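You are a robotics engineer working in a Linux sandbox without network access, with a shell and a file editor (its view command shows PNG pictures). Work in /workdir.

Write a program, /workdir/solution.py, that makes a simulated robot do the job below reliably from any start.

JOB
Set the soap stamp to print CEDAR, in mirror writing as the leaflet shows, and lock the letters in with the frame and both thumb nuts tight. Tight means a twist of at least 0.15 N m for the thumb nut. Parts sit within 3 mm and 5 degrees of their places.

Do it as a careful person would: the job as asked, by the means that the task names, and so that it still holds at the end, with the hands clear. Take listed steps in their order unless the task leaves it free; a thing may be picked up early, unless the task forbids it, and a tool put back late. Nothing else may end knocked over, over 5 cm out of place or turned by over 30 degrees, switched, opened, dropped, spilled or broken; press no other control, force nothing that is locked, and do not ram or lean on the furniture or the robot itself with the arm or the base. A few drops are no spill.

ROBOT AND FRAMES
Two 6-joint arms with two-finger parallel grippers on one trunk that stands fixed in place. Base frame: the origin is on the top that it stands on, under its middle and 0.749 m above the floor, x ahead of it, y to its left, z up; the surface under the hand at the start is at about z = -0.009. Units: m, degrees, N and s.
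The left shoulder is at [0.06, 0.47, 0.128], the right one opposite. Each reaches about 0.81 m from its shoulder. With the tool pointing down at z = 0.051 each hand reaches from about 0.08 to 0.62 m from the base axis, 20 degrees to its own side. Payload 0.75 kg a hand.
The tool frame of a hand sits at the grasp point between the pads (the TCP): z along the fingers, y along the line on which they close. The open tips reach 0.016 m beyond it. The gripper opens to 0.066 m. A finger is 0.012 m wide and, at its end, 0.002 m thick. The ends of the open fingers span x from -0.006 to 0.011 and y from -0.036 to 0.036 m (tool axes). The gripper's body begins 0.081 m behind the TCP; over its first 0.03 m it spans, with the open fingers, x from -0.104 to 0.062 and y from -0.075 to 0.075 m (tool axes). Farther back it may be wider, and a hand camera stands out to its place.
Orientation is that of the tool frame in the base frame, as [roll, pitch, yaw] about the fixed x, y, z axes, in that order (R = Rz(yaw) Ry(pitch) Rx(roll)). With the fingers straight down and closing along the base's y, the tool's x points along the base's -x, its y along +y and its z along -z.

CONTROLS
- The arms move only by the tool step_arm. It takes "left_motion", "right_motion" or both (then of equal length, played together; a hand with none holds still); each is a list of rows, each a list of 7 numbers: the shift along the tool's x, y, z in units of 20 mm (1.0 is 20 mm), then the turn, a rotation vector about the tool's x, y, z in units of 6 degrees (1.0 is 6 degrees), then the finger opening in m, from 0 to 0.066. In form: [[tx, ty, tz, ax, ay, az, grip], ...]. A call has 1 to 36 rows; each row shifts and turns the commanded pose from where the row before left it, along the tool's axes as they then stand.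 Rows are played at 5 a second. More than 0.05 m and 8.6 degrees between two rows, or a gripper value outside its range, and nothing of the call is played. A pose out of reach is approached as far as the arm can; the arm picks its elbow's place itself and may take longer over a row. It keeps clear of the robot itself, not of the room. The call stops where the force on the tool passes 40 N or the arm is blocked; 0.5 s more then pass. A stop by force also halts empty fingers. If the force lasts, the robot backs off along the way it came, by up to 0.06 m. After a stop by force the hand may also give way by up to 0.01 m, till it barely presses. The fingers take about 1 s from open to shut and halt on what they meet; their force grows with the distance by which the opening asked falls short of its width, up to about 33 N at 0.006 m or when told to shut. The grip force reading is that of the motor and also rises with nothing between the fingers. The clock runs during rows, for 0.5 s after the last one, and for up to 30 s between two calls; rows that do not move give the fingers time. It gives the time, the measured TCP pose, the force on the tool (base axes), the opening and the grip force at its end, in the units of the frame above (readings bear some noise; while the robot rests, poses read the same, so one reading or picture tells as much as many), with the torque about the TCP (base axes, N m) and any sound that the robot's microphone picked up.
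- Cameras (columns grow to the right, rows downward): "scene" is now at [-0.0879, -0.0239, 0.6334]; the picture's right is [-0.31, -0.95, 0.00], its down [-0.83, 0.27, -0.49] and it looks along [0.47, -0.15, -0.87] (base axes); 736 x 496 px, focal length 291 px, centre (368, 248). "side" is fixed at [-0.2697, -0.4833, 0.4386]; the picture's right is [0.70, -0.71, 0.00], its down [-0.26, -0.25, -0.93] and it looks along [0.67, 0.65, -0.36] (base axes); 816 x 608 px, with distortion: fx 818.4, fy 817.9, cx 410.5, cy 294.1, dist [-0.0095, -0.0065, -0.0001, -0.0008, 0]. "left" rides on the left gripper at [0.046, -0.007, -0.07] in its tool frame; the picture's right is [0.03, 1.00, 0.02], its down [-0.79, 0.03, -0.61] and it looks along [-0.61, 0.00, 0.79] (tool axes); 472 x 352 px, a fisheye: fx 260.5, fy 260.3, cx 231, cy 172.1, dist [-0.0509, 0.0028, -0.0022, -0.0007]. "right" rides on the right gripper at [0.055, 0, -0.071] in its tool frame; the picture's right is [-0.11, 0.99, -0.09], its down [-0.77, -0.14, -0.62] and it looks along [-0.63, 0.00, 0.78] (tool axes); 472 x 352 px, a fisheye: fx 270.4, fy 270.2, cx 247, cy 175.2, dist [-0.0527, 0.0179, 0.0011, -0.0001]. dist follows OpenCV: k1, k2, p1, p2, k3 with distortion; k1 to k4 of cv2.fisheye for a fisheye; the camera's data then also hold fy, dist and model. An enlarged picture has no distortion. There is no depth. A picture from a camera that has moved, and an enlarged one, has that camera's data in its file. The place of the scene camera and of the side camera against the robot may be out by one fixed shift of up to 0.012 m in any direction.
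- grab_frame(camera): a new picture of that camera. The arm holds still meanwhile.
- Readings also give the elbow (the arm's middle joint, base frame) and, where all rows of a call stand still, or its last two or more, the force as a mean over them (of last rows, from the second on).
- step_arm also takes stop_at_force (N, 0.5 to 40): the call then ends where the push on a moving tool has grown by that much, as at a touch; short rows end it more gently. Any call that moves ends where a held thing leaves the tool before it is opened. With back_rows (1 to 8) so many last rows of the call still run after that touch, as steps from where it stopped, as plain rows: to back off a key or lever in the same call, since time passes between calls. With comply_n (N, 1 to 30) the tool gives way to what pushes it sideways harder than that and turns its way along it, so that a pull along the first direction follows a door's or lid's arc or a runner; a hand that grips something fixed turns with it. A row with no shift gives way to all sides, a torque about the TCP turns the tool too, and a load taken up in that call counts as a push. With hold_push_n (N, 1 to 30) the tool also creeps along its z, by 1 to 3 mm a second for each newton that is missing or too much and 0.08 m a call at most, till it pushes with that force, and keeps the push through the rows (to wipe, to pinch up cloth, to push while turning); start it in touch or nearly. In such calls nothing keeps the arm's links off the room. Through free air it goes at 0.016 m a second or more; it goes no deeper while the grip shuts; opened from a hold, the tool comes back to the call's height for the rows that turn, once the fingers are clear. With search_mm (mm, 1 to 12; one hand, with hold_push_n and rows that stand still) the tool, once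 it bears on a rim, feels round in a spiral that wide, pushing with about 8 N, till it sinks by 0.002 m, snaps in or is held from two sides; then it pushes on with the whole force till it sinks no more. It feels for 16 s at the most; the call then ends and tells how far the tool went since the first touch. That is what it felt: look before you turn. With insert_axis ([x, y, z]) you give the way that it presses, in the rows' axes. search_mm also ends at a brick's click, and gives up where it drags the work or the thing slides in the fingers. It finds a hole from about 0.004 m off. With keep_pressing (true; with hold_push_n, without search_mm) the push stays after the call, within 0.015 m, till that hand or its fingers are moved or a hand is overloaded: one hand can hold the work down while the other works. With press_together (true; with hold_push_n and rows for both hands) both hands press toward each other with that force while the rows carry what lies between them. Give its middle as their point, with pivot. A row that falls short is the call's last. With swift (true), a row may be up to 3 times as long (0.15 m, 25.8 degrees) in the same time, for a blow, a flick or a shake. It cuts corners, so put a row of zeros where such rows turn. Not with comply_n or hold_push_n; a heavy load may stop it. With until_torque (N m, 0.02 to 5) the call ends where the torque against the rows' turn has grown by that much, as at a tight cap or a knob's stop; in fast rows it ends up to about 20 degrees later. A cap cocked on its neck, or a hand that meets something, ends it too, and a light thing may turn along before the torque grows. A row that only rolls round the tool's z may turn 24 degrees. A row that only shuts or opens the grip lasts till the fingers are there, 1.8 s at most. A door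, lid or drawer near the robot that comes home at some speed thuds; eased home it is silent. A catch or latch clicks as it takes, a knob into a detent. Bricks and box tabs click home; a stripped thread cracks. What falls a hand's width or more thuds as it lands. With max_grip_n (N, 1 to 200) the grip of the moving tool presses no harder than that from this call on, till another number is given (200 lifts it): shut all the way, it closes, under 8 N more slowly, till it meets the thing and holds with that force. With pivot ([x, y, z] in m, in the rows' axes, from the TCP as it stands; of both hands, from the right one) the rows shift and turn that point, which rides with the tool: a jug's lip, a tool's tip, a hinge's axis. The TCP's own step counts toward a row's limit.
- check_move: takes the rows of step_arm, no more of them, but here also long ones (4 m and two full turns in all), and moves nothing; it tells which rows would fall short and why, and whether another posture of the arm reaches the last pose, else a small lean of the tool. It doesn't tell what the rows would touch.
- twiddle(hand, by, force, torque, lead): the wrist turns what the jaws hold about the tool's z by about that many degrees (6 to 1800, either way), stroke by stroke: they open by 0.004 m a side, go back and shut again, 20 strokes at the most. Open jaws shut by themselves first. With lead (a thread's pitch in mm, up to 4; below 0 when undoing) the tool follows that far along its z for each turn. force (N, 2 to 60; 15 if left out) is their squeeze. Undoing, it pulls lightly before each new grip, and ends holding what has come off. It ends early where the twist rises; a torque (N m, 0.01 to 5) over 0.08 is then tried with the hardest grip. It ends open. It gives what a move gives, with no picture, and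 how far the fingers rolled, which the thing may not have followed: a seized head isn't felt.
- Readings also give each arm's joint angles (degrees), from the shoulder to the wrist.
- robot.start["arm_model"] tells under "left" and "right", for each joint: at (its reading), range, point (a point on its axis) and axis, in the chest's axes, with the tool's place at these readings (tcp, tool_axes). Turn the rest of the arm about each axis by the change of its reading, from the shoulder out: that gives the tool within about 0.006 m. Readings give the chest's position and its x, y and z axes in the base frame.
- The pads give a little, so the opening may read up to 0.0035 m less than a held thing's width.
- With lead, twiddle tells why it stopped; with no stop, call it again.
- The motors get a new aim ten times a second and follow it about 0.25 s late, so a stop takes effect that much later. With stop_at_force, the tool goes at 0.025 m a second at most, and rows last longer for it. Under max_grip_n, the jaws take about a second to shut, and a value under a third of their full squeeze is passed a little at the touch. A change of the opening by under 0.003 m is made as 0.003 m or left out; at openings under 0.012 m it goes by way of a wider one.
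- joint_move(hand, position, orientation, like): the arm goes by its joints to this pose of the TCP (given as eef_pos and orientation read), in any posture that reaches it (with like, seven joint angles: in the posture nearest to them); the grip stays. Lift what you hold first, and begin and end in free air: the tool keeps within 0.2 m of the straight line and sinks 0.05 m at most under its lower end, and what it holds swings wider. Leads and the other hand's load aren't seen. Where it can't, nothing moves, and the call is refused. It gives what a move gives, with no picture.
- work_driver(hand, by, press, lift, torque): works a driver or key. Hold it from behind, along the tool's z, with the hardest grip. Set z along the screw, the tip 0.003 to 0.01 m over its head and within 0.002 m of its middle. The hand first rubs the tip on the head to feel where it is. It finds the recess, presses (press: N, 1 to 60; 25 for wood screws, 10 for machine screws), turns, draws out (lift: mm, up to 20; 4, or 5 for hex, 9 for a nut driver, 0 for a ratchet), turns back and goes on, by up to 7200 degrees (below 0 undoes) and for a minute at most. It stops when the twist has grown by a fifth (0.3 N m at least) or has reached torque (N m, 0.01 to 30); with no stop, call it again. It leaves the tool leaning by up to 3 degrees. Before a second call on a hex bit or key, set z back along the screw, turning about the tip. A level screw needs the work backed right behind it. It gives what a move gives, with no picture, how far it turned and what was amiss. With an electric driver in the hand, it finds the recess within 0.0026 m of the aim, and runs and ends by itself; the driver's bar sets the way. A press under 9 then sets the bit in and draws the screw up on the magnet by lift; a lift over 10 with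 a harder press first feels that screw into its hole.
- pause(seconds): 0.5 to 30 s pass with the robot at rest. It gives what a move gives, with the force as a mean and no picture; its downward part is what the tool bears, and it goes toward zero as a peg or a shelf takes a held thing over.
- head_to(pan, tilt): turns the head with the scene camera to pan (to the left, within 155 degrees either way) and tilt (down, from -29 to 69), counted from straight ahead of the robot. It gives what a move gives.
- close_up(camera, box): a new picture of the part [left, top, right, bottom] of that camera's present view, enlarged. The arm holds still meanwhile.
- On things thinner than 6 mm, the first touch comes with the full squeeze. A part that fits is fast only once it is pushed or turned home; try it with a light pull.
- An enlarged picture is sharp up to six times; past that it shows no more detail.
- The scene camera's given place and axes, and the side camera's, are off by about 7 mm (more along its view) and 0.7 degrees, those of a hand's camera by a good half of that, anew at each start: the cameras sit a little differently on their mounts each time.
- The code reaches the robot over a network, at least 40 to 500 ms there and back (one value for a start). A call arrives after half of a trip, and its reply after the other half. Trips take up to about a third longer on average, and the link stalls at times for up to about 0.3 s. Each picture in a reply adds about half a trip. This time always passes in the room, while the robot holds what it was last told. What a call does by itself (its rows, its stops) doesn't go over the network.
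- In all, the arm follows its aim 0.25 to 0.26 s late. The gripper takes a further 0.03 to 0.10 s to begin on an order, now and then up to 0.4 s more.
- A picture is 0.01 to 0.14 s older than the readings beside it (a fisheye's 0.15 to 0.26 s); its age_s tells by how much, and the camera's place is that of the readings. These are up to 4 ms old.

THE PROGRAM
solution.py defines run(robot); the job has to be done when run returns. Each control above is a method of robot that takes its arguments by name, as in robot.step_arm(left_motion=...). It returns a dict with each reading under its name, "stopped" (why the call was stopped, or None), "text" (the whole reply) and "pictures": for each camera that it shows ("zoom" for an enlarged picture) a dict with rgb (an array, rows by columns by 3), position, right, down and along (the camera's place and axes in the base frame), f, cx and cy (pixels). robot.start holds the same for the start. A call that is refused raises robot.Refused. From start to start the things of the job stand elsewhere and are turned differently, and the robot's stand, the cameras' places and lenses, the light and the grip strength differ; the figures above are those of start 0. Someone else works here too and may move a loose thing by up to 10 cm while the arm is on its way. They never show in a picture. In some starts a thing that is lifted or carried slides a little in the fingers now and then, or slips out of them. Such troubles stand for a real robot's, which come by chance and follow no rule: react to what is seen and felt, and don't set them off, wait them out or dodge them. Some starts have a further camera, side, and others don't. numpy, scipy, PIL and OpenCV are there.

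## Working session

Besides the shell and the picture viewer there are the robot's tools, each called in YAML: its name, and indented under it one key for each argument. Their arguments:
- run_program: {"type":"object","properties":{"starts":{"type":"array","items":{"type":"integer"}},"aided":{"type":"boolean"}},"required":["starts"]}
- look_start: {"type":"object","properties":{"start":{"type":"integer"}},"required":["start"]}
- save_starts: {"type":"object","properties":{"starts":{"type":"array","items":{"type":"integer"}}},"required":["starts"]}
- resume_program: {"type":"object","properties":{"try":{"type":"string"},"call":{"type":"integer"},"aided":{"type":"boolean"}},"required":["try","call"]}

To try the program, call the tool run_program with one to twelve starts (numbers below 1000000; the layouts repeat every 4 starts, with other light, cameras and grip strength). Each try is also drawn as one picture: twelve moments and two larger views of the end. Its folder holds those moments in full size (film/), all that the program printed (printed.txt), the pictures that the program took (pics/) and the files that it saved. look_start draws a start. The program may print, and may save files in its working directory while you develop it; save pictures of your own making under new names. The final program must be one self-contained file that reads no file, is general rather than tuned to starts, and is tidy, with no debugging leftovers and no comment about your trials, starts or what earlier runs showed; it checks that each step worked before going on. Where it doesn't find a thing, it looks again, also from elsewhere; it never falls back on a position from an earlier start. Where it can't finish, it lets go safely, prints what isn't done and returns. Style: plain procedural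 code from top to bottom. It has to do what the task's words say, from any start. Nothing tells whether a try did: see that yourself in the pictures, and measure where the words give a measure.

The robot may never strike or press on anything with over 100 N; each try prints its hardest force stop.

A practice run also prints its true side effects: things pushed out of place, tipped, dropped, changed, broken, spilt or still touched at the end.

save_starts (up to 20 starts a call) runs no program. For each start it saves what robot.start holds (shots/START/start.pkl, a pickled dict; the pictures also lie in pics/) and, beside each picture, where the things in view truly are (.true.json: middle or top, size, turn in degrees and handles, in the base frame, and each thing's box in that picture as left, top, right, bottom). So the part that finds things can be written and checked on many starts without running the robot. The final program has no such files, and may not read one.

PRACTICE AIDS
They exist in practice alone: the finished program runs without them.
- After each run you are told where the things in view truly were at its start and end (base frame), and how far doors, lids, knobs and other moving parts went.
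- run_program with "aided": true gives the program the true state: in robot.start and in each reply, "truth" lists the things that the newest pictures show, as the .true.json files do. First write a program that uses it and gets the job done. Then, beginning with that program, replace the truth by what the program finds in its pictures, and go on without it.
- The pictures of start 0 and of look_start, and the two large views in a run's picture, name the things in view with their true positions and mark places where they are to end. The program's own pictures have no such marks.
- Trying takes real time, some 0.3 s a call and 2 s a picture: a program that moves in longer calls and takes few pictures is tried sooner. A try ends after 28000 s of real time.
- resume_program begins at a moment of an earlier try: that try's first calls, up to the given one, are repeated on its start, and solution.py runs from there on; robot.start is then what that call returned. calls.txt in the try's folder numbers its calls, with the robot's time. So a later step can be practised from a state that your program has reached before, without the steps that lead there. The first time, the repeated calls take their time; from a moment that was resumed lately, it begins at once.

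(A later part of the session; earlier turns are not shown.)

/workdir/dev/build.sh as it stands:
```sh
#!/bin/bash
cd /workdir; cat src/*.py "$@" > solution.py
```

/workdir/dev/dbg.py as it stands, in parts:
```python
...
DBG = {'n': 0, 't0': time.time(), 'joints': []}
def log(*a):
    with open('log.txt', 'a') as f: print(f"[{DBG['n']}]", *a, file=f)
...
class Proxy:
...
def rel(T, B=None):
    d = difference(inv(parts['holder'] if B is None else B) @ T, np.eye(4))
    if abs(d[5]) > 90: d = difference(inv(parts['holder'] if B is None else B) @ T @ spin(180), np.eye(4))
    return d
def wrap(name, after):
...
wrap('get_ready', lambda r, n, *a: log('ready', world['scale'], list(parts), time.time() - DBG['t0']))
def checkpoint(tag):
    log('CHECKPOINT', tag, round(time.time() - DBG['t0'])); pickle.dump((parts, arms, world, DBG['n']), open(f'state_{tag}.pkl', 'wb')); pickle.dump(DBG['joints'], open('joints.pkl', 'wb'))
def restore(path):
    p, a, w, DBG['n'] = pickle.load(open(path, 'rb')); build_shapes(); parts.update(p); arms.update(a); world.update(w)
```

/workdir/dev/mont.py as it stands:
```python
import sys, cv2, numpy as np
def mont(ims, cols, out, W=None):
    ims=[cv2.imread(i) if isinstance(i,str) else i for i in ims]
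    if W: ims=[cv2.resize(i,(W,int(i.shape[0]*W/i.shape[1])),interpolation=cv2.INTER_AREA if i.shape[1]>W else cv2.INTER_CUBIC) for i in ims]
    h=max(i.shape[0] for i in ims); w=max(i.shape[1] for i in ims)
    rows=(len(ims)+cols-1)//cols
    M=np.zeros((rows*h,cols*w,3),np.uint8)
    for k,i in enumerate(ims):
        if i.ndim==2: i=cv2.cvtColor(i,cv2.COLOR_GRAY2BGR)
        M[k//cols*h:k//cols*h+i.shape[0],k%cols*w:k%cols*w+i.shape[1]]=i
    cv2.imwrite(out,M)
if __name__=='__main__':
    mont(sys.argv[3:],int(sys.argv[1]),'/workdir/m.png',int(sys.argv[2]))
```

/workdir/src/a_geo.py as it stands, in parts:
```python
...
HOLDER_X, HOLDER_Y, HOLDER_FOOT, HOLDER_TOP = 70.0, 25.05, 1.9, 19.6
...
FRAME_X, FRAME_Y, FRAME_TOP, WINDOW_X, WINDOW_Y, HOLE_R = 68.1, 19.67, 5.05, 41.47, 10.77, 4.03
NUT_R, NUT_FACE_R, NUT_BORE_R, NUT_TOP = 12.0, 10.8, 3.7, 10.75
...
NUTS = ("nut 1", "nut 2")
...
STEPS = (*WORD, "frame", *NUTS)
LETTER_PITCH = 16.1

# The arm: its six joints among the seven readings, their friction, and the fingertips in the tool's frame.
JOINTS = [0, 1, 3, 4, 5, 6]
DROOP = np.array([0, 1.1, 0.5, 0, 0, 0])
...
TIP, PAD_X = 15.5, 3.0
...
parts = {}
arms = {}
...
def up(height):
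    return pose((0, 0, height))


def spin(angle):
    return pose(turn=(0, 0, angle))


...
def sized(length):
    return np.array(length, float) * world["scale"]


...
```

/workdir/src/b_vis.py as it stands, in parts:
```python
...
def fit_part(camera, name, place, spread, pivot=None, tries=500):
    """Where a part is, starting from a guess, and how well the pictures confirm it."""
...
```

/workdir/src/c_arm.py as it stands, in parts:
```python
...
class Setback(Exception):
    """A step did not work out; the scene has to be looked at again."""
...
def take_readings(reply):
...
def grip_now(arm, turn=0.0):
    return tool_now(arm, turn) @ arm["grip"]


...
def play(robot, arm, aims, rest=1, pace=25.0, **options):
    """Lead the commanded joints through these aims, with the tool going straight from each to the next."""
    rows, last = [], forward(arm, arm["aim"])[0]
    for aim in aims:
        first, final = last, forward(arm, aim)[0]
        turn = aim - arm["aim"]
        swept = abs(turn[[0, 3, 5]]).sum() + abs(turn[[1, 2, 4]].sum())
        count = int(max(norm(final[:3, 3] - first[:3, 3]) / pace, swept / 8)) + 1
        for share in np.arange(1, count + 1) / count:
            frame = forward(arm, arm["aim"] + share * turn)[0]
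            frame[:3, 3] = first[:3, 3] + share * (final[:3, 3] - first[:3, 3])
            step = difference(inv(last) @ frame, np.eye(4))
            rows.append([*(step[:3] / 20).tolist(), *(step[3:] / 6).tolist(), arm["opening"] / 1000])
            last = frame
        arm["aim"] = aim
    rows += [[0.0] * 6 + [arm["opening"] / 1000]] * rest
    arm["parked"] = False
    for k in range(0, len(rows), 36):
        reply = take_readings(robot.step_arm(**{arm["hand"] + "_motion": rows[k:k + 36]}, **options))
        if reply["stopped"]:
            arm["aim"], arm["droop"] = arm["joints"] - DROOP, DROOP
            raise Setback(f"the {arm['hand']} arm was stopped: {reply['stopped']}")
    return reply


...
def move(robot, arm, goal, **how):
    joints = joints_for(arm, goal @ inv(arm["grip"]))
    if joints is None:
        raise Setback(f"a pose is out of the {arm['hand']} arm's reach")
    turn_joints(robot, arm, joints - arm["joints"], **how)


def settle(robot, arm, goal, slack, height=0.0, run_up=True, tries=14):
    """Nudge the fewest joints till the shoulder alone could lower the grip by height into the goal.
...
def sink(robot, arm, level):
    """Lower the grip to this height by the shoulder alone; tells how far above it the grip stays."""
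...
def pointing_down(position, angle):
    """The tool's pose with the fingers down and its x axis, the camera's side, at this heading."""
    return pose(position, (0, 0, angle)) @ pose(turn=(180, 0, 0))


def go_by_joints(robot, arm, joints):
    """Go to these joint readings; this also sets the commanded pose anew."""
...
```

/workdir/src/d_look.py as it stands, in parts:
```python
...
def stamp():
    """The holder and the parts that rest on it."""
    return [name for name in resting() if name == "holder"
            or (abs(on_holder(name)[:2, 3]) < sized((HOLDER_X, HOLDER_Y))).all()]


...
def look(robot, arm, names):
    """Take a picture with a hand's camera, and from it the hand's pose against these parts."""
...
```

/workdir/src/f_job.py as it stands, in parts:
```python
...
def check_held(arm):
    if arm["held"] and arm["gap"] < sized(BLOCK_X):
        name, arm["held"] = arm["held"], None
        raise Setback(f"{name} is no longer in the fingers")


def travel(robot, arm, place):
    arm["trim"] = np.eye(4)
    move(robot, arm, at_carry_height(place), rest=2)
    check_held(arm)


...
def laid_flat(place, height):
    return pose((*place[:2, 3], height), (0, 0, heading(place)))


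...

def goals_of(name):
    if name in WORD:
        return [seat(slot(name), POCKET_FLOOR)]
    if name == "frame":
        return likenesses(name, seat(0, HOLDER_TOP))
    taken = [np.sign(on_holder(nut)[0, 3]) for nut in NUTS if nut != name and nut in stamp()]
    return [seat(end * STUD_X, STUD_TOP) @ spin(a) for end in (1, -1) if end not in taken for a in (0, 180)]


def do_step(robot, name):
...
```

resume_program:
  try: "011_start0"
  call: 266

```text
start 0: the program ran to its end; ended at 747 s after 61 calls; force stops 0; side effects: the hand isn't clear of wj stamp nut1; picture: runs/014_start0/film.png
truly, at the start (base frame, m): stamp type holder middle [0.281, 0.026, 0.019], turned -107.0 degrees; letter r block middle [0.31, 0.158, 0.017], turned -57.0 degrees; letter a block middle [0.265, -0.122, 0.017], turned 119.0 degrees; letter d block middle [0.256, -0.176, 0.017], turned 78.0 degrees; letter e block middle [0.37, 0.213, 0.017], turned 83.0 degrees; letter c block middle [0.327, -0.139, 0.017], turned 162.0 degrees; keeper frame middle [0.377, 0.002, 0.01], turned 91.0 degrees; thumb nut middle [0.417, 0.154, 0.006], turned 110.0 degrees; thumb nut middle [0.359, -0.161, 0.006], turned -36.0 degrees; letter t block middle [0.361, 0.155, 0.017], turned -99.0 degrees; letter l block middle [0.304, 0.223, 0.017], turned -98.0 degrees; letter m block middle [0.31, -0.188, 0.017], turned -99.0 degrees; soap stamp kit board middle [0.332, 0.015, -0.001], turned -99.0 degrees; leaflet middle [0.606, 0.051, 0.124], turned -98.0 degrees
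truly, at the end (base frame, m): stamp type holder middle [0.282, 0.029, 0.019], turned -107.0 degrees; letter r block middle [0.293, 0.066, 0.03], turned -107.0 degrees; letter a block middle [0.288, 0.048, 0.03], turned -107.0 degrees; letter d block middle [0.283, 0.03, 0.03], turned -107.0 degrees; letter e block middle [0.277, 0.012, 0.03], turned -107.0 degrees; letter c block middle [0.271, -0.006, 0.03], turned -107.0 degrees; keeper frame middle [0.283, 0.029, 0.026], turned 72.0 degrees; thumb nut middle [0.417, 0.155, 0.006], turned 110.0 degrees; thumb nut middle [0.263, -0.033, 0.035], turned -136.0 degrees; soap stamp kit board middle [0.333, 0.017, -0.001], turned -99.0 degrees; letter m block middle [0.31, -0.187, 0.017], turned -99.0 degrees; letter t block middle [0.362, 0.156, 0.017], turned -99.0 degrees; letter l block middle [0.304, 0.224, 0.017], turned -98.0 degrees; leaflet middle [0.606, 0.051, 0.124], turned -98.0 degrees
```

```bash
cd /workdir; R=$(ls -d runs/* | tail -1); echo $R; cut -c1-260 $R/log.txt | grep -v "move\|fingers rolled: 56" | tail -n +12; python dev/mont.py 4 400 $(ls $R/v*.jpg | tail -4)
```

```text
runs/014_start0
[288] settle 8 calls 0.92 [-0.26  0.55  4.08  0.16  0.34 -0.41]
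[291] sink 3 0.8 [63.44  0.21 38.48  0.04  0.12 -0.44] [0.0, -0.9, 3.7]
[292] twiddle None ['fingers rolled: 28.0', 'strokes: 1']
[292] twiddle [-0.05  0.14 -0.02 -0.09  0.06 27.99] 547.6 41.2 [ 63.41   0.87  37.43   0.23   0.92 -29.35]
[294] look holder 0.87 trim [-0.73 -1.94 -0.66  0.32 -0.13  0.14]
[294] NUT 0.9 [64.4   0.26 37.73  0.17  0.15  0.  ] 68
[295] own 4 563.6 [64.46 -0.35 33.75  0.5   0.42 26.41] [-0.29, 0.19, -0.05]
[296] look holder 0.88 trim [-0.94 -1.58 -0.14  0.54 -0.22 -0.06]
[296] NUT 0.92 [64.56  0.22 37.06  0.3   0.09  0.  ] 84
[297] own 4 576.9 [65.37 -1.07 32.44  0.45  0.32 26.24] [-0.02, -0.07, 0.03]
[298] look holder 0.92 trim [-0.88 -1.63 -0.13  0.53 -0.24  0.19]
[298] NUT 0.87 [64.52  0.2  36.26  0.41  0.12  0.  ] 100
[299] own 4 590.5 [64.31 -0.38 32.07  0.66  0.54 26.42] [-0.22, 0.18, -0.02]
[300] look holder 0.9 trim [-0.86 -1.58 -0.25  0.54 -0.22  0.3 ]
[300] NUT 0.92 [64.43  0.2  35.41  0.35  0.18  0.  ] 116
[301] own 4 604.1 [64.07 -0.46 30.22  0.61  0.49 26.63] [0.04, -0.09, 0.04]
[302] look holder 0.88 trim [-0.8  -1.75 -0.05  0.58 -0.2  -0.02]
[302] NUT 0.91 [64.57  0.27 34.88  0.49  0.22  0.  ] 133
[303] own 4 617.1 [64.08 -0.28 29.72  0.63  0.6  26.32] [0.01, -0.03, 0.01]
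[304] look holder 0.88 trim [-0.9  -1.68  0.07  0.56 -0.25  0.09]
[304] NUT 0.85 [64.52  0.28 34.09  0.76  0.31  0.  ] 148
[305] own 4 631.4 [64.27 -0.08 28.28  0.56  0.57 26.41] [0.03, -0.1, 0.05]
[306] look holder 0.88 trim [-0.96 -1.6   0.22  0.52 -0.28  0.07]
[306] NUT 0.88 [64.39  0.19 33.21  0.52  0.37 -0.  ] 164
[307] own 4 644.1 [63.26 -0.51 28.26  0.67  0.71 26.34] [0.29, -0.07, 0.07]
[308] look holder 0.87 trim [-0.88 -1.83 -0.09  0.49 -0.24  0.08]
[308] NUT 0.86 [64.33  0.18 32.45  0.52  0.38 -0.  ] 179
[309] own 4 657.5 [63.98  0.12 25.97  0.59  0.59 26.38] [0.19, -0.07, -0.05]
[310] look holder 0.89 trim [-1.11 -1.75  0.12  0.5  -0.26 -0.01]
[310] NUT 0.86 [64.4   0.16 31.83  0.37  0.43 -0.  ] 195
[311] own 4 671.0 [63.7  -0.29 25.35  0.58  0.54 26.12] [0.2, -0.11, 0.04]
[312] look holder 0.87 trim [-0.9  -1.71  0.02  0.5  -0.28 -0.  ]
[312] NUT 0.85 [64.57  0.24 31.36  0.37  0.24 -0.  ] 210
[313] own 4 684.4 [63.77  0.43 23.86  0.71  0.56 26.05] [0.03, -0.05, 0.06]
[314] look holder 0.89 trim [-0.85 -1.77  0.13  0.47 -0.25  0.06]
[314] NUT 0.88 [64.51  0.21 30.58  0.48  0.27 -0.  ] 226
[315] step_arm stopped in row 29 (right hand): the torque grew by the amount asked; the commanded pose is now the measured one ['stopped in row 29 (right hand): the torque grew by the amount asked; the commanded pose is now the measured one']
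[315] own 4 696.8 [ 63.67  -0.59  23.69   0.34   0.79 -23.12] [-0.37, 0.1, -0.04]
[316] look holder 0.72 trim [-0.03 -1.54 -0.03  0.29  0.37  0.08]
[316] NUT 0.91 [64.24  0.2  29.87  0.61 -0.24  0.  ] 243
[317] step_arm stopped in row 4 (right hand): the torque grew by the amount asked; the commanded pose is now the measured one ['stopped in row 4 (right hand): the torque grew by the amount asked; the commanded pose is now the measured one']
[317] own 2 699.9 [ 67.1   -3.43  23.2   -0.06  -0.7  -45.1 ] [-0.44, 0.1, -0.02]
[318] look holder 0.73 trim [ 0.06 -1.76 -0.03  0.52 -0.14  0.45]
[318] NUT 0.83 [64.36  0.2  29.43  0.51 -0.32  0.  ] 249
[318] CHECKPOINT near 249
[319] twiddle the twist at the wrist rose to the torque asked for ['fingers rolled: 19.0', 'strokes: 2', 'stopped: the twist at the wrist rose to the torque asked for']
[319] twiddle [-0.13 -0.54  0.23 -0.27  2.79 25.31] 726.0 56.0 [ 78.54  -2.33  26.86   1.75  -2.35 -70.07]
[321] look holder 0.79 trim [ 0.5  -4.25 -1.65  0.55  0.41  0.37]
[321] NUT 0.97 [63.83  1.36 28.23  0.21 -0.34  0.  ] 313
[322] twiddle None ['fingers rolled: 20.0', 'strokes: 1']
[322] twiddle [ 1.63  0.13 -0.47  0.8  -0.99 19.99] 735.9 35.3 [ 69.22  -6.71  26.31  -0.41  -0.54 -70.95]
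[324] look holder 0.75 trim [-1.23 -6.1   1.02  0.07  0.34  0.97]
[324] NUT 0.79 [65.44  0.86 29.67  0.76  0.29  0.  ] 333
[325] twiddle None ['fingers rolled: 20.0', 'strokes: 1']
[325] twiddle [ 0.45  0.01  0.01 -0.1   0.31 19.71] 744.6 36.4 [ 72.05  -8.51  28.84   0.45  -0.83 -70.41]
[327] look holder 0.7 trim [-2.27 -6.91  3.22 -0.94  0.4   1.42]
[327] NUT 0.68 [66.65  0.45 31.45  1.38 -0.02  0.  ] 349
```

```bash
cd /workdir && python - <<'E'
s=open('src/c_arm.py').read()
s=s.replace('''arm["aim"], arm["droop"] = arm["joints"] - DROOP, DROOP
            raise''','''arm["aim"], arm["droop"] = arm["joints"], DROOP
            raise''')
open('src/c_arm.py','w').write(s)
s=open('src/a_geo.py').read()
s=s.replace('''LETTER_PITCH = 16.1
''','''LETTER_PITCH = 16.1
STROKE = 54.0
TIGHT = 0.25
''')
open('src/a_geo.py','w').write(s)
s=open('src/f_job.py').read()
s=s.replace('''def goals_of(name):''','''def nut_gap(robot, arm, nut):
    """Measure how high a nut stands above the frame."""
    camera = look(robot, arm, [name for name in stamp() if name != nut])
    place, confirmed = fit_part(camera, nut, parts[nut], [0.4, 0.4, 1, 0.5, 0.5, 0])
    if confirmed < 0.6:
        raise Setback(f"{nut} is not seen on its stud")
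    parts[nut] = laid_flat(place, place[2, 3])
    return place[2, 3] - sized(HOLDER_TOP + FRAME_TOP)


def twist(robot, arm, angle):
    """One stroke that feels for the nut's seat; tells whether the twist rose to tight."""
    reply = take_readings(robot.twiddle(hand=arm["hand"], by=angle, lead=1.2, force=15, torque=TIGHT))
    arm["opening"] = arm["gap"]
    go_by_joints(robot, arm, arm["joints"])
    return "torque asked" in (reply["stopped"] or "")


def start_nut(robot, arm, nut, goal):
    travel(robot, arm, goal)
    look(robot, arm, stamp())
    move(robot, arm, up(6) @ goal, pace=8.0)
    look(robot, arm, stamp())
    settle(robot, arm, goal, [0.5, 0.5, 1.6, 1, 1, 3], 3.5)
    sink(robot, arm, goal[2, 3])
    check_held(arm)
    parts[nut], arm["held"] = goal, None
    twist(robot, arm, STROKE / 2)


def screw_nut(robot, arm, nut):
    """Run a nut down in strokes so short that the fingers stay clear of the letters, then tighten it."""
    arm["grip"] = up(TIP) @ inv(pointing_down((0, 0, sized(NUT_TOP) - 6), STROKE / 2))
    for _ in range(30):
        gap = nut_gap(robot, arm, nut)
        if settle(robot, arm, parts[nut], [0.9, 0.9, 1.5, 1.2, 1.2, 2], run_up=False, tries=8) > 2.5:
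            raise Setback(f"the fingers do not get round {nut}")
        strokes = min(4, int((gap - 0.6) / 0.2))
        if strokes > 0:
            wide, roll = arm["opening"] / 1000, STROKE / 3 / 6
            rows = [[0] * 7] + [[0] * 5 + [roll, 0]] * 3 + [[0] * 6 + [wide]] + [[0] * 5 + [-roll, wide]] * 3
            take_readings(robot.step_arm(**{arm["hand"] + "_motion": rows * strokes}, max_grip_n=8))
        elif twist(robot, arm, STROKE):
            return
    raise Setback(f"{nut} does not come tight")


def goals_of(name):''')
s+='''    else:
        start_nut(robot, arm, name, goal)
        screw_nut(robot, arm, name)
'''
open('src/f_job.py','w').write(s)
s=open('dev/dbg.py').read()
s=s.replace("def checkpoint","""wrap('nut_gap', lambda r, n, robot, arm, nut: log('NUT gap', round(r, 2), round(DBG['psup'], 2), rel(parts[nut])[:3], 'hand', rel(grip_now(arm), parts[nut])))
def checkpoint""")
open('dev/dbg.py','w').write(s)
E
cat > dev/e7.py <<'E'
def run(robot):
    robot = Proxy(robot); restore('/workdir/runs/011_start0/state_nuts.pkl'); take_readings(robot.start)
    name = min(NUTS, key=lambda n: parts[n][1, 3]); arm = arms['right']
    do_step(robot, name)
    checkpoint('tight')
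    for by, torque in ((20, 0.25), (-20, 0.12), (20, 0.25), (20, 0.35), (20, 0.5)):
        nut_gap(robot, arm, name)
        settle(robot, arm, parts[name] @ spin(-27), [0.9, 0.9, 1.5, 1.2, 1.2, 2], run_up=False, tries=8)
        r = take_readings(robot.twiddle(hand='right', by=by, lead=1.2*np.sign(by), force=15, torque=torque)); log(by, torque, r['time'])
        go_by_joints(robot, arm, arm['joints'])
    nut_gap(robot, arm, name)
E
dev/build.sh dev/dbg.py dev/e7.py
```

```text
(no output)
```

resume_program:
  try: "011_start0"
  call: 266

```text
start 0: the program crashed; ended at 954 s after 148 calls; force stops 0; side effects: the hand isn't clear of wj stamp nut1; picture: runs/015_start0/film.png
truly, at the start (base frame, m): stamp type holder middle [0.281, 0.026, 0.019], turned -107.0 degrees; letter r block middle [0.31, 0.158, 0.017], turned -57.0 degrees; letter a block middle [0.265, -0.122, 0.017], turned 119.0 degrees; letter d block middle [0.256, -0.176, 0.017], turned 78.0 degrees; letter e block middle [0.37, 0.213, 0.017], turned 83.0 degrees; letter c block middle [0.327, -0.139, 0.017], turned 162.0 degrees; keeper frame middle [0.377, 0.002, 0.01], turned 91.0 degrees; thumb nut middle [0.417, 0.154, 0.006], turned 110.0 degrees; thumb nut middle [0.359, -0.161, 0.006], turned -36.0 degrees; letter t block middle [0.361, 0.155, 0.017], turned -99.0 degrees; letter l block middle [0.304, 0.223, 0.017], turned -98.0 degrees; letter m block middle [0.31, -0.188, 0.017], turned -99.0 degrees; soap stamp kit board middle [0.332, 0.015, -0.001], turned -99.0 degrees; leaflet middle [0.606, 0.051, 0.124], turned -98.0 degrees
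truly, at the end (base frame, m): stamp type holder middle [0.282, 0.026, 0.019], turned -107.0 degrees; letter r block middle [0.292, 0.063, 0.03], turned -107.0 degrees; letter a block middle [0.287, 0.044, 0.03], turned -107.0 degrees; letter d block middle [0.281, 0.026, 0.03], turned -107.0 degrees; letter e block middle [0.276, 0.008, 0.03], turned -107.0 degrees; letter c block middle [0.27, -0.01, 0.03], turned -107.0 degrees; keeper frame middle [0.282, 0.026, 0.026], turned 73.0 degrees; thumb nut middle [0.417, 0.154, 0.006], turned 110.0 degrees; thumb nut middle [0.263, -0.036, 0.035], turned -163.0 degrees; soap stamp kit board middle [0.332, 0.015, -0.001], turned -99.0 degrees; letter m block middle [0.31, -0.188, 0.017], turned -99.0 degrees; letter t block middle [0.361, 0.155, 0.017], turned -99.0 degrees; letter l block middle [0.304, 0.223, 0.017], turned -98.0 degrees; leaflet middle [0.606, 0.051, 0.124], turned -98.0 degrees
Traceback (most recent call last):
  File "solution.py", line 1344, in run
    do_step(robot, name)
    ~~~~~~~^^^^^^^^^^^^^
  File "solution.py", line 1274, in do_step
    screw_nut(robot, arm, name)
    ~~~~~~~~~^^^^^^^^^^^^^^^^^^
  File "solution.py", line 1251, in screw_nut
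    raise Setback(f"{nut} does not come tight")
<run_path>.Setback: nut 2 does not come tight
```

```bash
cd /workdir; R=$(ls -d runs/* | tail -1); echo $R; cut -c1-200 $R/log.txt | grep -v "move" | tail -n +12 | awk '/look/ && !t {next} /CHECKPOINT/ {t=1} {print}'; python dev/mont.py 4 400 $(ls $R/v*.jpg | tail -8)
```

```text
runs/015_start0
[289] settle 8 calls 0.84 [-0.98  0.51  3.68  0.03  0.36  0.4 ]
[292] sink 3 1.05 [63.56  0.26 38.73 -0.02 -0.05  0.52] [-0.3, 0.7, 7.8]
[293] twiddle None ['fingers rolled: 27.0', 'strokes: 1']
[295] NUT gap 8.82 0.91 [64.43  0.23 37.53] hand [ -1.39   1.23  -1.54  -0.03   0.52 -56.77]
[298] settle 3 calls 0.56 [-0.41  0.48 -0.58  0.19  0.5  -0.19]
[300] NUT gap 8.21 0.87 [64.38 -0.07 36.93] hand [-0.73 -1.32  0.11  1.16  0.37 -0.9 ]
[304] settle 4 calls 0.73 [-0.09  0.67  0.73  0.39  0.42 -0.27]
[306] NUT gap 7.57 0.92 [64.36 -0.08 36.28] hand [-2.01  0.13  1.57  0.34  0.81 -0.47]
[308] settle 2 calls 0.29 [ 0.06 -0.26  0.2   0.25  0.16 -0.25]
[310] NUT gap 7.18 0.93 [64.51  0.01 35.89] hand [ 1.89 -0.71 -2.2   0.11 -0.56 -0.56]
[314] settle 4 calls 0.7 [-0.13 -0.64 -0.72  0.07 -0.16 -0.12]
[316] NUT gap 6.28 0.91 [64.35 -0.11 35.  ] hand [-0.87 -0.05  1.66  0.1  -0.17 -0.39]
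[317] settle 1 calls 0.93 [-0.71  0.06 -0.75  0.12 -0.02 -0.31]
[319] NUT gap 5.99 0.87 [64.54  0.03 34.7 ] hand [-0.2  -0.24 -0.49  0.22 -0.19 -0.62]
[319] settle 0 calls 0.32 [-0.2  -0.24 -0.49  0.22 -0.19 -0.62]
[321] NUT gap 5.14 0.86 [64.37 -0.07 33.85] hand [ 0.76 -0.17  0.06  0.24 -0.25 -0.65]
[321] settle 0 calls 0.86 [ 0.76 -0.17  0.06  0.24 -0.25 -0.65]
[323] NUT gap 4.48 0.87 [64.37 -0.09 33.2 ] hand [ 0.58 -0.01  0.6   0.34 -0.2  -0.44]
[323] settle 0 calls 0.75 [ 0.58 -0.01  0.6   0.34 -0.2  -0.44]
[325] NUT gap 3.79 0.86 [64.26 -0.14 32.5 ] hand [ 0.22  0.12  1.16  0.32 -0.08 -0.36]
[325] settle 0 calls 0.77 [ 0.22  0.12  1.16  0.32 -0.08 -0.36]
[327] NUT gap 3.29 0.85 [64.38 -0.07 32.  ] hand [ 0.91 -0.17  1.3   0.28 -0.24 -0.49]
[330] settle 3 calls 0.32 [ 0.04  0.23 -0.45  0.37 -0.23 -0.26]
[332] NUT gap 2.94 0.85 [64.48  0.04 31.65] hand [ 1.91 -0.14  0.03  0.25 -0.67 -0.46]
[334] settle 2 calls 0.33 [-0.01 -0.15  0.24  0.14 -0.2  -0.66]
[336] NUT gap 2.1 0.91 [64.3   0.03 30.82] hand [-2.39 -0.54  1.02 -0.07  0.45 -0.98]
[340] settle 4 calls 1.38 [ 1.19  0.07  0.29  0.06 -0.69  0.01]
[342] NUT gap 1.66 0.86 [64.41  0.06 30.37] hand [-0.1  -1.37  2.11 -0.45 -0.39 -0.45]
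[345] settle 3 calls 0.96 [ 0.35 -0.66 -1.44 -0.22 -0.15 -0.19]
[347] NUT gap 1.09 0.8 [64.45 -0.02 29.8 ] hand [ 2.19 -0.19 -0.8   0.19 -0.69 -0.3 ]
[348] settle 1 calls 0.38 [ 0.37  0.02 -0.16  0.25 -0.27 -0.19]
[350] NUT gap 1.19 0.83 [64.46  0.03 29.9 ] hand [-2.58  0.55  2.1   0.28  0.61 -0.89]
[351] settle 1 calls 0.91 [ 1.01  0.13 -1.03  0.13  0.08 -0.35]
[353] NUT gap 1.11 0.84 [64.47 -0.03 29.82] hand [ 2.32 -0.66 -1.64  0.29 -0.15  0.01]
[355] settle 2 calls 0.73 [ 0.17  0.42  1.1   0.43 -0.01  0.12]
[357] NUT gap 1.08 0.85 [64.35 -0.02 29.79] hand [ 0.54  0.08 -0.49  0.45 -0.25 -0.24]
[357] settle 0 calls 0.5 [ 0.54  0.08 -0.49  0.45 -0.25 -0.24]
[359] NUT gap 1.14 0.86 [64.4   0.04 29.85] hand [ 1.09 -0.6  -0.99  0.56 -0.45 -0.27]
[363] settle 4 calls 0.9 [ 0.99  0.13 -0.99  0.41 -0.22 -0.19]
[365] NUT gap 0.97 0.89 [64.27 -0.   29.69] hand [ 0.42  1.11  1.5   0.41  0.11 -0.65]
[366] settle 1 calls 0.72 [-0.29  0.13  1.08  0.16  0.29 -0.03]
[368] NUT gap 0.88 0.86 [64.22 -0.01 29.59] hand [-1.53 -0.74 -0.27 -0.16  0.37 -0.03]
[370] settle 2 calls 0.81 [-0.88  0.56  0.85  0.19  0.12  0.11]
[372] NUT gap 0.92 0.89 [64.28 -0.06 29.63] hand [-2.75  1.66  0.78  0.21  0.55 -0.06]
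[376] settle 4 calls 1.02 [ 0.73 -0.32  1.09 -0.38 -0.15  0.23]
[378] NUT gap 1.01 0.85 [64.33 -0.   29.72] hand [ 1.83 -1.17  1.2  -0.37 -0.27 -0.22]
[380] settle 2 calls 0.94 [ 0.95  0.2  -1.41  0.16  0.08 -0.18]
[382] NUT gap 1.12 0.83 [64.46  0.03 29.83] hand [ 2.22 -1.07 -2.84  0.09 -0.1  -0.28]
[383] settle 1 calls 0.71 [ 0.49  0.53  0.89  0.1   0.08 -0.45]
[385] NUT gap 1.06 0.85 [64.32  0.   29.77] hand [ 0.7   0.02  1.22 -0.09 -0.06 -0.58]
[386] settle 1 calls 0.52 [-0.57  0.05  0.57 -0.15  0.24 -0.34]
[388] NUT gap 1.06 0.86 [64.35  0.06 29.77] hand [-0.53 -0.81 -2.16 -0.07  0.03 -1.1 ]
[391] settle 3 calls 0.4 [-0.46 -0.15  0.56  0.08 -0.24 -0.42]
[393] NUT gap 1.08 0.87 [64.32  0.04 29.79] hand [ 1.5  -0.62  0.16  0.06 -0.69 -0.68]
[394] settle 1 calls 0.31 [-0.2   0.28 -0.02  0.31 -0.25 -0.41]
[396] NUT gap 1.07 0.87 [64.38 -0.03 29.78] hand [-1.33  0.08 -0.11  0.29 -0.01 -0.92]
[398] settle 2 calls 0.26 [-0.03 -0.23 -0.19  0.24 -0.34 -0.42]
[400] NUT gap 1.08 0.85 [64.4  -0.08 29.8 ] hand [ 1.79 -1.23 -0.09  0.11 -0.79 -0.94]
[401] settle 1 calls 0.48 [-0.39 -0.18 -0.24  0.21 -0.22 -0.2 ]
[403] NUT gap 1.03 0.87 [64.3   0.03 29.74] hand [-1.72  0.19  0.04  0.16  0.15 -0.14]
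[406] settle 3 calls 0.68 [ 0.08 -0.61  0.2  -0.02 -0.32 -0.07]
[408] NUT gap 1.07 0.86 [64.35  0.   29.79] hand [ 1.16  0.15  0.53  0.19 -0.69 -0.18]
[413] settle 5 calls 0.75 [-0.58  0.67 -0.29  0.28 -0.1  -0.28]
```

```bash
cd /workdir; wc -l src/*.py dev/*.py; cat src/a_geo.py
```

```text
  199 src/a_geo.py
  357 src/b_vis.py
  230 src/c_arm.py
  224 src/d_look.py
   57 src/e_plan.py
  207 src/f_job.py
    8 dev/an6.py
    8 dev/an7.py
    7 dev/an8.py
   60 dev/base.py
  150 dev/cal.py
   21 dev/cal2.py
   11 dev/cal3.py
   29 dev/cal4.py
   53 dev/cal5.py
   66 dev/dbg.py
   28 dev/e1.py
   24 dev/e2.py
   33 dev/e3.py
   23 dev/e4.py
   27 dev/e5.py
    9 dev/e6.py
   11 dev/e7.py
   13 dev/mont.py
    7 dev/off.py
   13 dev/pl.py
 1875 total
"""Set the soap stamp to CEDAR, put the keeper frame on and tighten both thumb nuts.

Lengths are in mm and angles in degrees. Poses are 4 x 4 matrices in the frame of the kit board (z = 0 on
its top). The parts are found by fitting their edges to pictures; the same fits calibrate the arms.
"""
import itertools

import cv2
import numpy as np
from numpy.linalg import inv, norm
from scipy.spatial import ConvexHull
from scipy.spatial.transform import Rotation

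# Proportions of the kit, in units that are scaled to the kit at hand.
HOLDER_X, HOLDER_Y, HOLDER_FOOT, HOLDER_TOP = 70.0, 25.05, 1.9, 19.6
POCKET_X, POCKET_Y, POCKET_FLOOR = 41.9, 14.85, 11.2
STUD_X, STUD_R, STUD_TIP_R, STUD_TOP = 54.75, 3.53, 2.64, 32.35
BLOCK_X, BLOCK_Y, BLOCK_TOP, FOOT_Y, FOOT_TOP = 7.9, 9.76, 27.55, 13.43, 8.38
LETTER_TOP, STROKE_R = 29.9, 1.25
FRAME_X, FRAME_Y, FRAME_TOP, WINDOW_X, WINDOW_Y, HOLE_R = 68.1, 19.67, 5.05, 41.47, 10.77, 4.03
NUT_R, NUT_FACE_R, NUT_BORE_R, NUT_TOP = 12.0, 10.8, 3.7, 10.75
STROKES = {
    "C": [[(-4.6, 4.4), (-2.05, 6.75), (1.15, 6.75), (3.6, 4.5), (4.5, 0), (3.6, -4.5), (1.15, -6.75),
           (-2.05, -6.75), (-4.6, -4.4)]],
    "E": [[(-4.4, 6.75), (4.5, 6.75), (4.5, -6.75), (-4.4, -6.75)], [(4.5, 0), (-2.55, 0)]],
    "D": [[(4.5, 6.75), (-1.55, 6.75), (-3.6, 4.6), (-4.45, 0), (-3.6, -4.6), (-1.55, -6.75), (4.5, -6.75),
           (4.5, 6.75)]],
    "A": [[(-4.95, -6.75), (0, 6.75), (4.95, -6.75)], [(-3.4, -2.6), (3.4, -2.6)]],
    "R": [[(4.5, -6.75), (4.5, 6.75), (-1.65, 6.75), (-3.45, 5.4), (-4, 3.1), (-3.45, 0.9), (-1.65, -0.45),
           (4.5, -0.45)], [(-0.3, -0.45), (-4.45, -6.75)]],
    "T": [[(-4.95, 6.75), (4.95, 6.75)], [(0, 6.75), (0, -6.75)]],
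    "L": [[(4.5, 6.75), (4.5, -6.75), (-4.5, -6.75)]],
    "M": [[(-4.95, -6.75), (-4.95, 6.75), (0, -1.7), (4.95, 6.75), (4.95, -6.75)]],
}
WORD = "CEDAR"
NUTS = ("nut 1", "nut 2")
HANDS = ("left", "right")
STEPS = (*WORD, "frame", *NUTS)
LETTER_PITCH = 16.1
STROKE = 54.0
TIGHT = 0.25

# The arm: its six joints among the seven readings, their friction, and the fingertips in the tool's frame.
JOINTS = [0, 1, 3, 4, 5, 6]
DROOP = np.array([0, 1.1, 0.5, 0, 0, 0])
BAND = np.array([0.14, 0.75, 0.3, 0.22, 0.38, 0.12])
SCATTER = np.array([0.05, 0.13, 0.17, 0.09, 0.17, 0.1])
TIP, PAD_X = 15.5, 3.0

shapes = {}
parts = {}
arms = {}
world = {}
random = np.random.default_rng(0)


# ---------------------------------------------------------------- poses

def pose(shift=(0, 0, 0), turn=(0, 0, 0)):
    out = np.eye(4)
    out[:3, :3] = cv2.Rodrigues(np.radians(np.array(turn, float)))[0]
    out[:3, 3] = shift
    return out


def up(height):
    return pose((0, 0, height))


def spin(angle):
    return pose(turn=(0, 0, angle))


def carry(frame, points):
    return points @ frame[:3, :3].T + frame[:3, 3]


def about(pivot, twist):
    """The motion that turns by twist[3:] about a point and shifts by twist[:3]."""
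    return pose(pivot + twist[:3], twist[3:]) @ pose(-pivot)


def difference(goal, now):
    """Shift and rotation vector that lead from one pose to another."""
    turn = Rotation.from_matrix(goal[:3, :3] @ now[:3, :3].T).as_rotvec(degrees=True)
    return np.r_[goal[:3, 3] - now[:3, 3], turn]


def heading(frame):
    return np.degrees(np.arctan2(frame[1, 0], frame[0, 0]))


def tilt(frame):
    return np.degrees(np.arccos(np.clip(frame[2, 2], -1, 1)))


def sized(length):
    return np.array(length, float) * world["scale"]


def scaled(frame):
    return frame @ np.diag([world["scale"]] * 3 + [1])


# ---------------------------------------------------------------- shapes
# Edges are rows of point and direction; solids are convex, given by their corners.

def line(a, b, spacing=1.6):
    a, b = np.array(a, float), np.array(b, float)
    count = max(1, int(norm(b - a) / spacing) - 1)
    along = (np.arange(count)[:, None] + 1) / (count + 1)
    return [np.c_[a + along * (b - a), np.tile((b - a) / norm(b - a), (count, 1))]]


def rectangle(x, y, z, spacing=1.6):
    return [edge for s in (1, -1) for edge in line((-x, s * y, z), (x, s * y, z), spacing)
            + line((s * x, -y, z), (s * x, y, z), spacing)]


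def uprights(x, y, low, high):
    return [line((a * x, b * y, low), (a * x, b * y, high))[0] for a in (1, -1) for b in (1, -1)]


def circle(x, radius, z, count):
    a = np.arange(count) * 2 * np.pi / count
    return [np.c_[x + radius * np.cos(a), radius * np.sin(a), z + 0 * a, -np.sin(a), np.cos(a), 0 * a]]


def box(xs, ys, zs):
    return [np.array(list(itertools.product(xs, ys, zs)), float)]


def walls(x, y, inner_x, inner_y, zs):
    return [solid for s in (1, -1) for solid in box((s * inner_x, s * x), (-y, y), zs)
            + box((-x, x), (s * inner_y, s * y), zs)]


def drum(x, radius, low, high):
    return [np.concatenate(circle(x, radius, low, 16) + circle(x, radius, high, 16))[:, :3]]


def planes(corners):
    return np.unique(ConvexHull(corners).equations.round(5), axis=0)


def letter_outline(letter):
    """The rim of a raised letter; its outside lies to the right of each edge's direction."""
    strokes = [np.array(pair, float) for path in STROKES[letter] for pair in zip(path, path[1:])]
    rim = []
    for a, b in strokes + [stroke[::-1] for stroke in strokes]:
        side = np.array([b[1] - a[1], a[0] - b[0]]) / norm(b - a) * STROKE_R
        rim += line((*(a + side), LETTER_TOP), (*(b + side), LETTER_TOP), 1.0)
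    rim = np.concatenate(rim)
    for a, b in strokes:
        share = np.clip((rim[:, :2] - a) @ (b - a) / norm(b - a) ** 2, 0, 1)
        rim = rim[norm(rim[:, :2] - a - share[:, None] * (b - a), axis=1) > STROKE_R - 0.01]
    return rim


def add_shape(name, edges, solids, drums=(), rim=None):
    solids = solids + [drum(*each)[0] for each in drums]
    shapes[name] = {"edges": np.concatenate(edges), "drums": drums, "rim": rim,
                    "corners": np.concatenate(solids), "solids": [planes(each) for each in solids]}


def build_shapes():
    ends = (STUD_X, -STUD_X)
    add_shape("holder",
              rectangle(HOLDER_X, HOLDER_Y, HOLDER_TOP, 2) + rectangle(HOLDER_X, HOLDER_Y, HOLDER_FOOT, 6)
              + uprights(HOLDER_X, HOLDER_Y, HOLDER_FOOT, HOLDER_TOP) + rectangle(POCKET_X, POCKET_Y, HOLDER_TOP, 3)
              + [circle(x, STUD_TIP_R, STUD_TOP, 10)[0] for x in ends]
              + [circle(x, STUD_R, HOLDER_TOP, 12)[0] for x in ends],
              walls(HOLDER_X, HOLDER_Y, POCKET_X, POCKET_Y, (HOLDER_FOOT, HOLDER_TOP))
              + box((-HOLDER_X, HOLDER_X), (-HOLDER_Y, HOLDER_Y), (HOLDER_FOOT, POCKET_FLOOR)),
              [(x, STUD_R, HOLDER_TOP - 0.5, STUD_TOP - 1.2) for x in ends])
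    add_shape("frame",
              rectangle(FRAME_X, FRAME_Y, FRAME_TOP, 2) + rectangle(FRAME_X, FRAME_Y, 0, 4)
              + rectangle(WINDOW_X, WINDOW_Y, FRAME_TOP, 2) + rectangle(WINDOW_X, WINDOW_Y, 0, 4)
              + [circle(x, HOLE_R, FRAME_TOP, 24)[0] for x in ends],
              walls(FRAME_X, FRAME_Y, WINDOW_X, WINDOW_Y, (0, FRAME_TOP)))
    for name in NUTS:
        add_shape(name, circle(0, NUT_FACE_R, NUT_TOP, 28) + circle(0, NUT_BORE_R, NUT_TOP, 28)
                  + circle(0, NUT_R, 0.9, 40), drum(0, NUT_FACE_R, 0, NUT_TOP), [(0, NUT_R, 0.9, NUT_TOP - 1)])
    for letter in STROKES:
        add_shape(letter,
                  rectangle(BLOCK_X, BLOCK_Y, BLOCK_TOP) + uprights(BLOCK_X, BLOCK_Y, FOOT_TOP, BLOCK_TOP)
                  + rectangle(BLOCK_X, FOOT_Y, 0) + uprights(BLOCK_X, FOOT_Y, 0, FOOT_TOP)
                  + rectangle(BLOCK_X, FOOT_Y, FOOT_TOP)[::2]
                  + [line((a * BLOCK_X, b * BLOCK_Y, FOOT_TOP), (a * BLOCK_X, b * FOOT_Y, FOOT_TOP), 1)[0]
                     for a in (1, -1) for b in (1, -1)],
                  box((-BLOCK_X, BLOCK_X), (-FOOT_Y, FOOT_Y), (0, FOOT_TOP))
                  + box((-BLOCK_X, BLOCK_X), (-BLOCK_Y, BLOCK_Y), (0, BLOCK_TOP))
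                  + box((-5.8, 5.8), (-8, 8), (0, LETTER_TOP)), rim=letter_outline(letter))
    # A finger is in mm in the tool's frame, as it stands on the +y side with the gripper shut.
    add_shape("finger",
              line((8.32, -0.1, 15.56), (-1.48, -0.2, 15.31), 0.7) + line((-1.48, -0.2, 15.31), (-16.16, 3.92, -25))
              + line((8.26, 1.4, 15.87), (12.4, 10.69, -5), 1),
              [np.concatenate(box((-1.5, 8.3), (-0.2, 1.4), (15.8,)) + box((-18, 17.5), (4.4, 22), (-30,))),
               np.concatenate(box((-16, 16), (4, 19), (-22,)) + box((-24, 27), (6, 45), (-38, -60)))])
```

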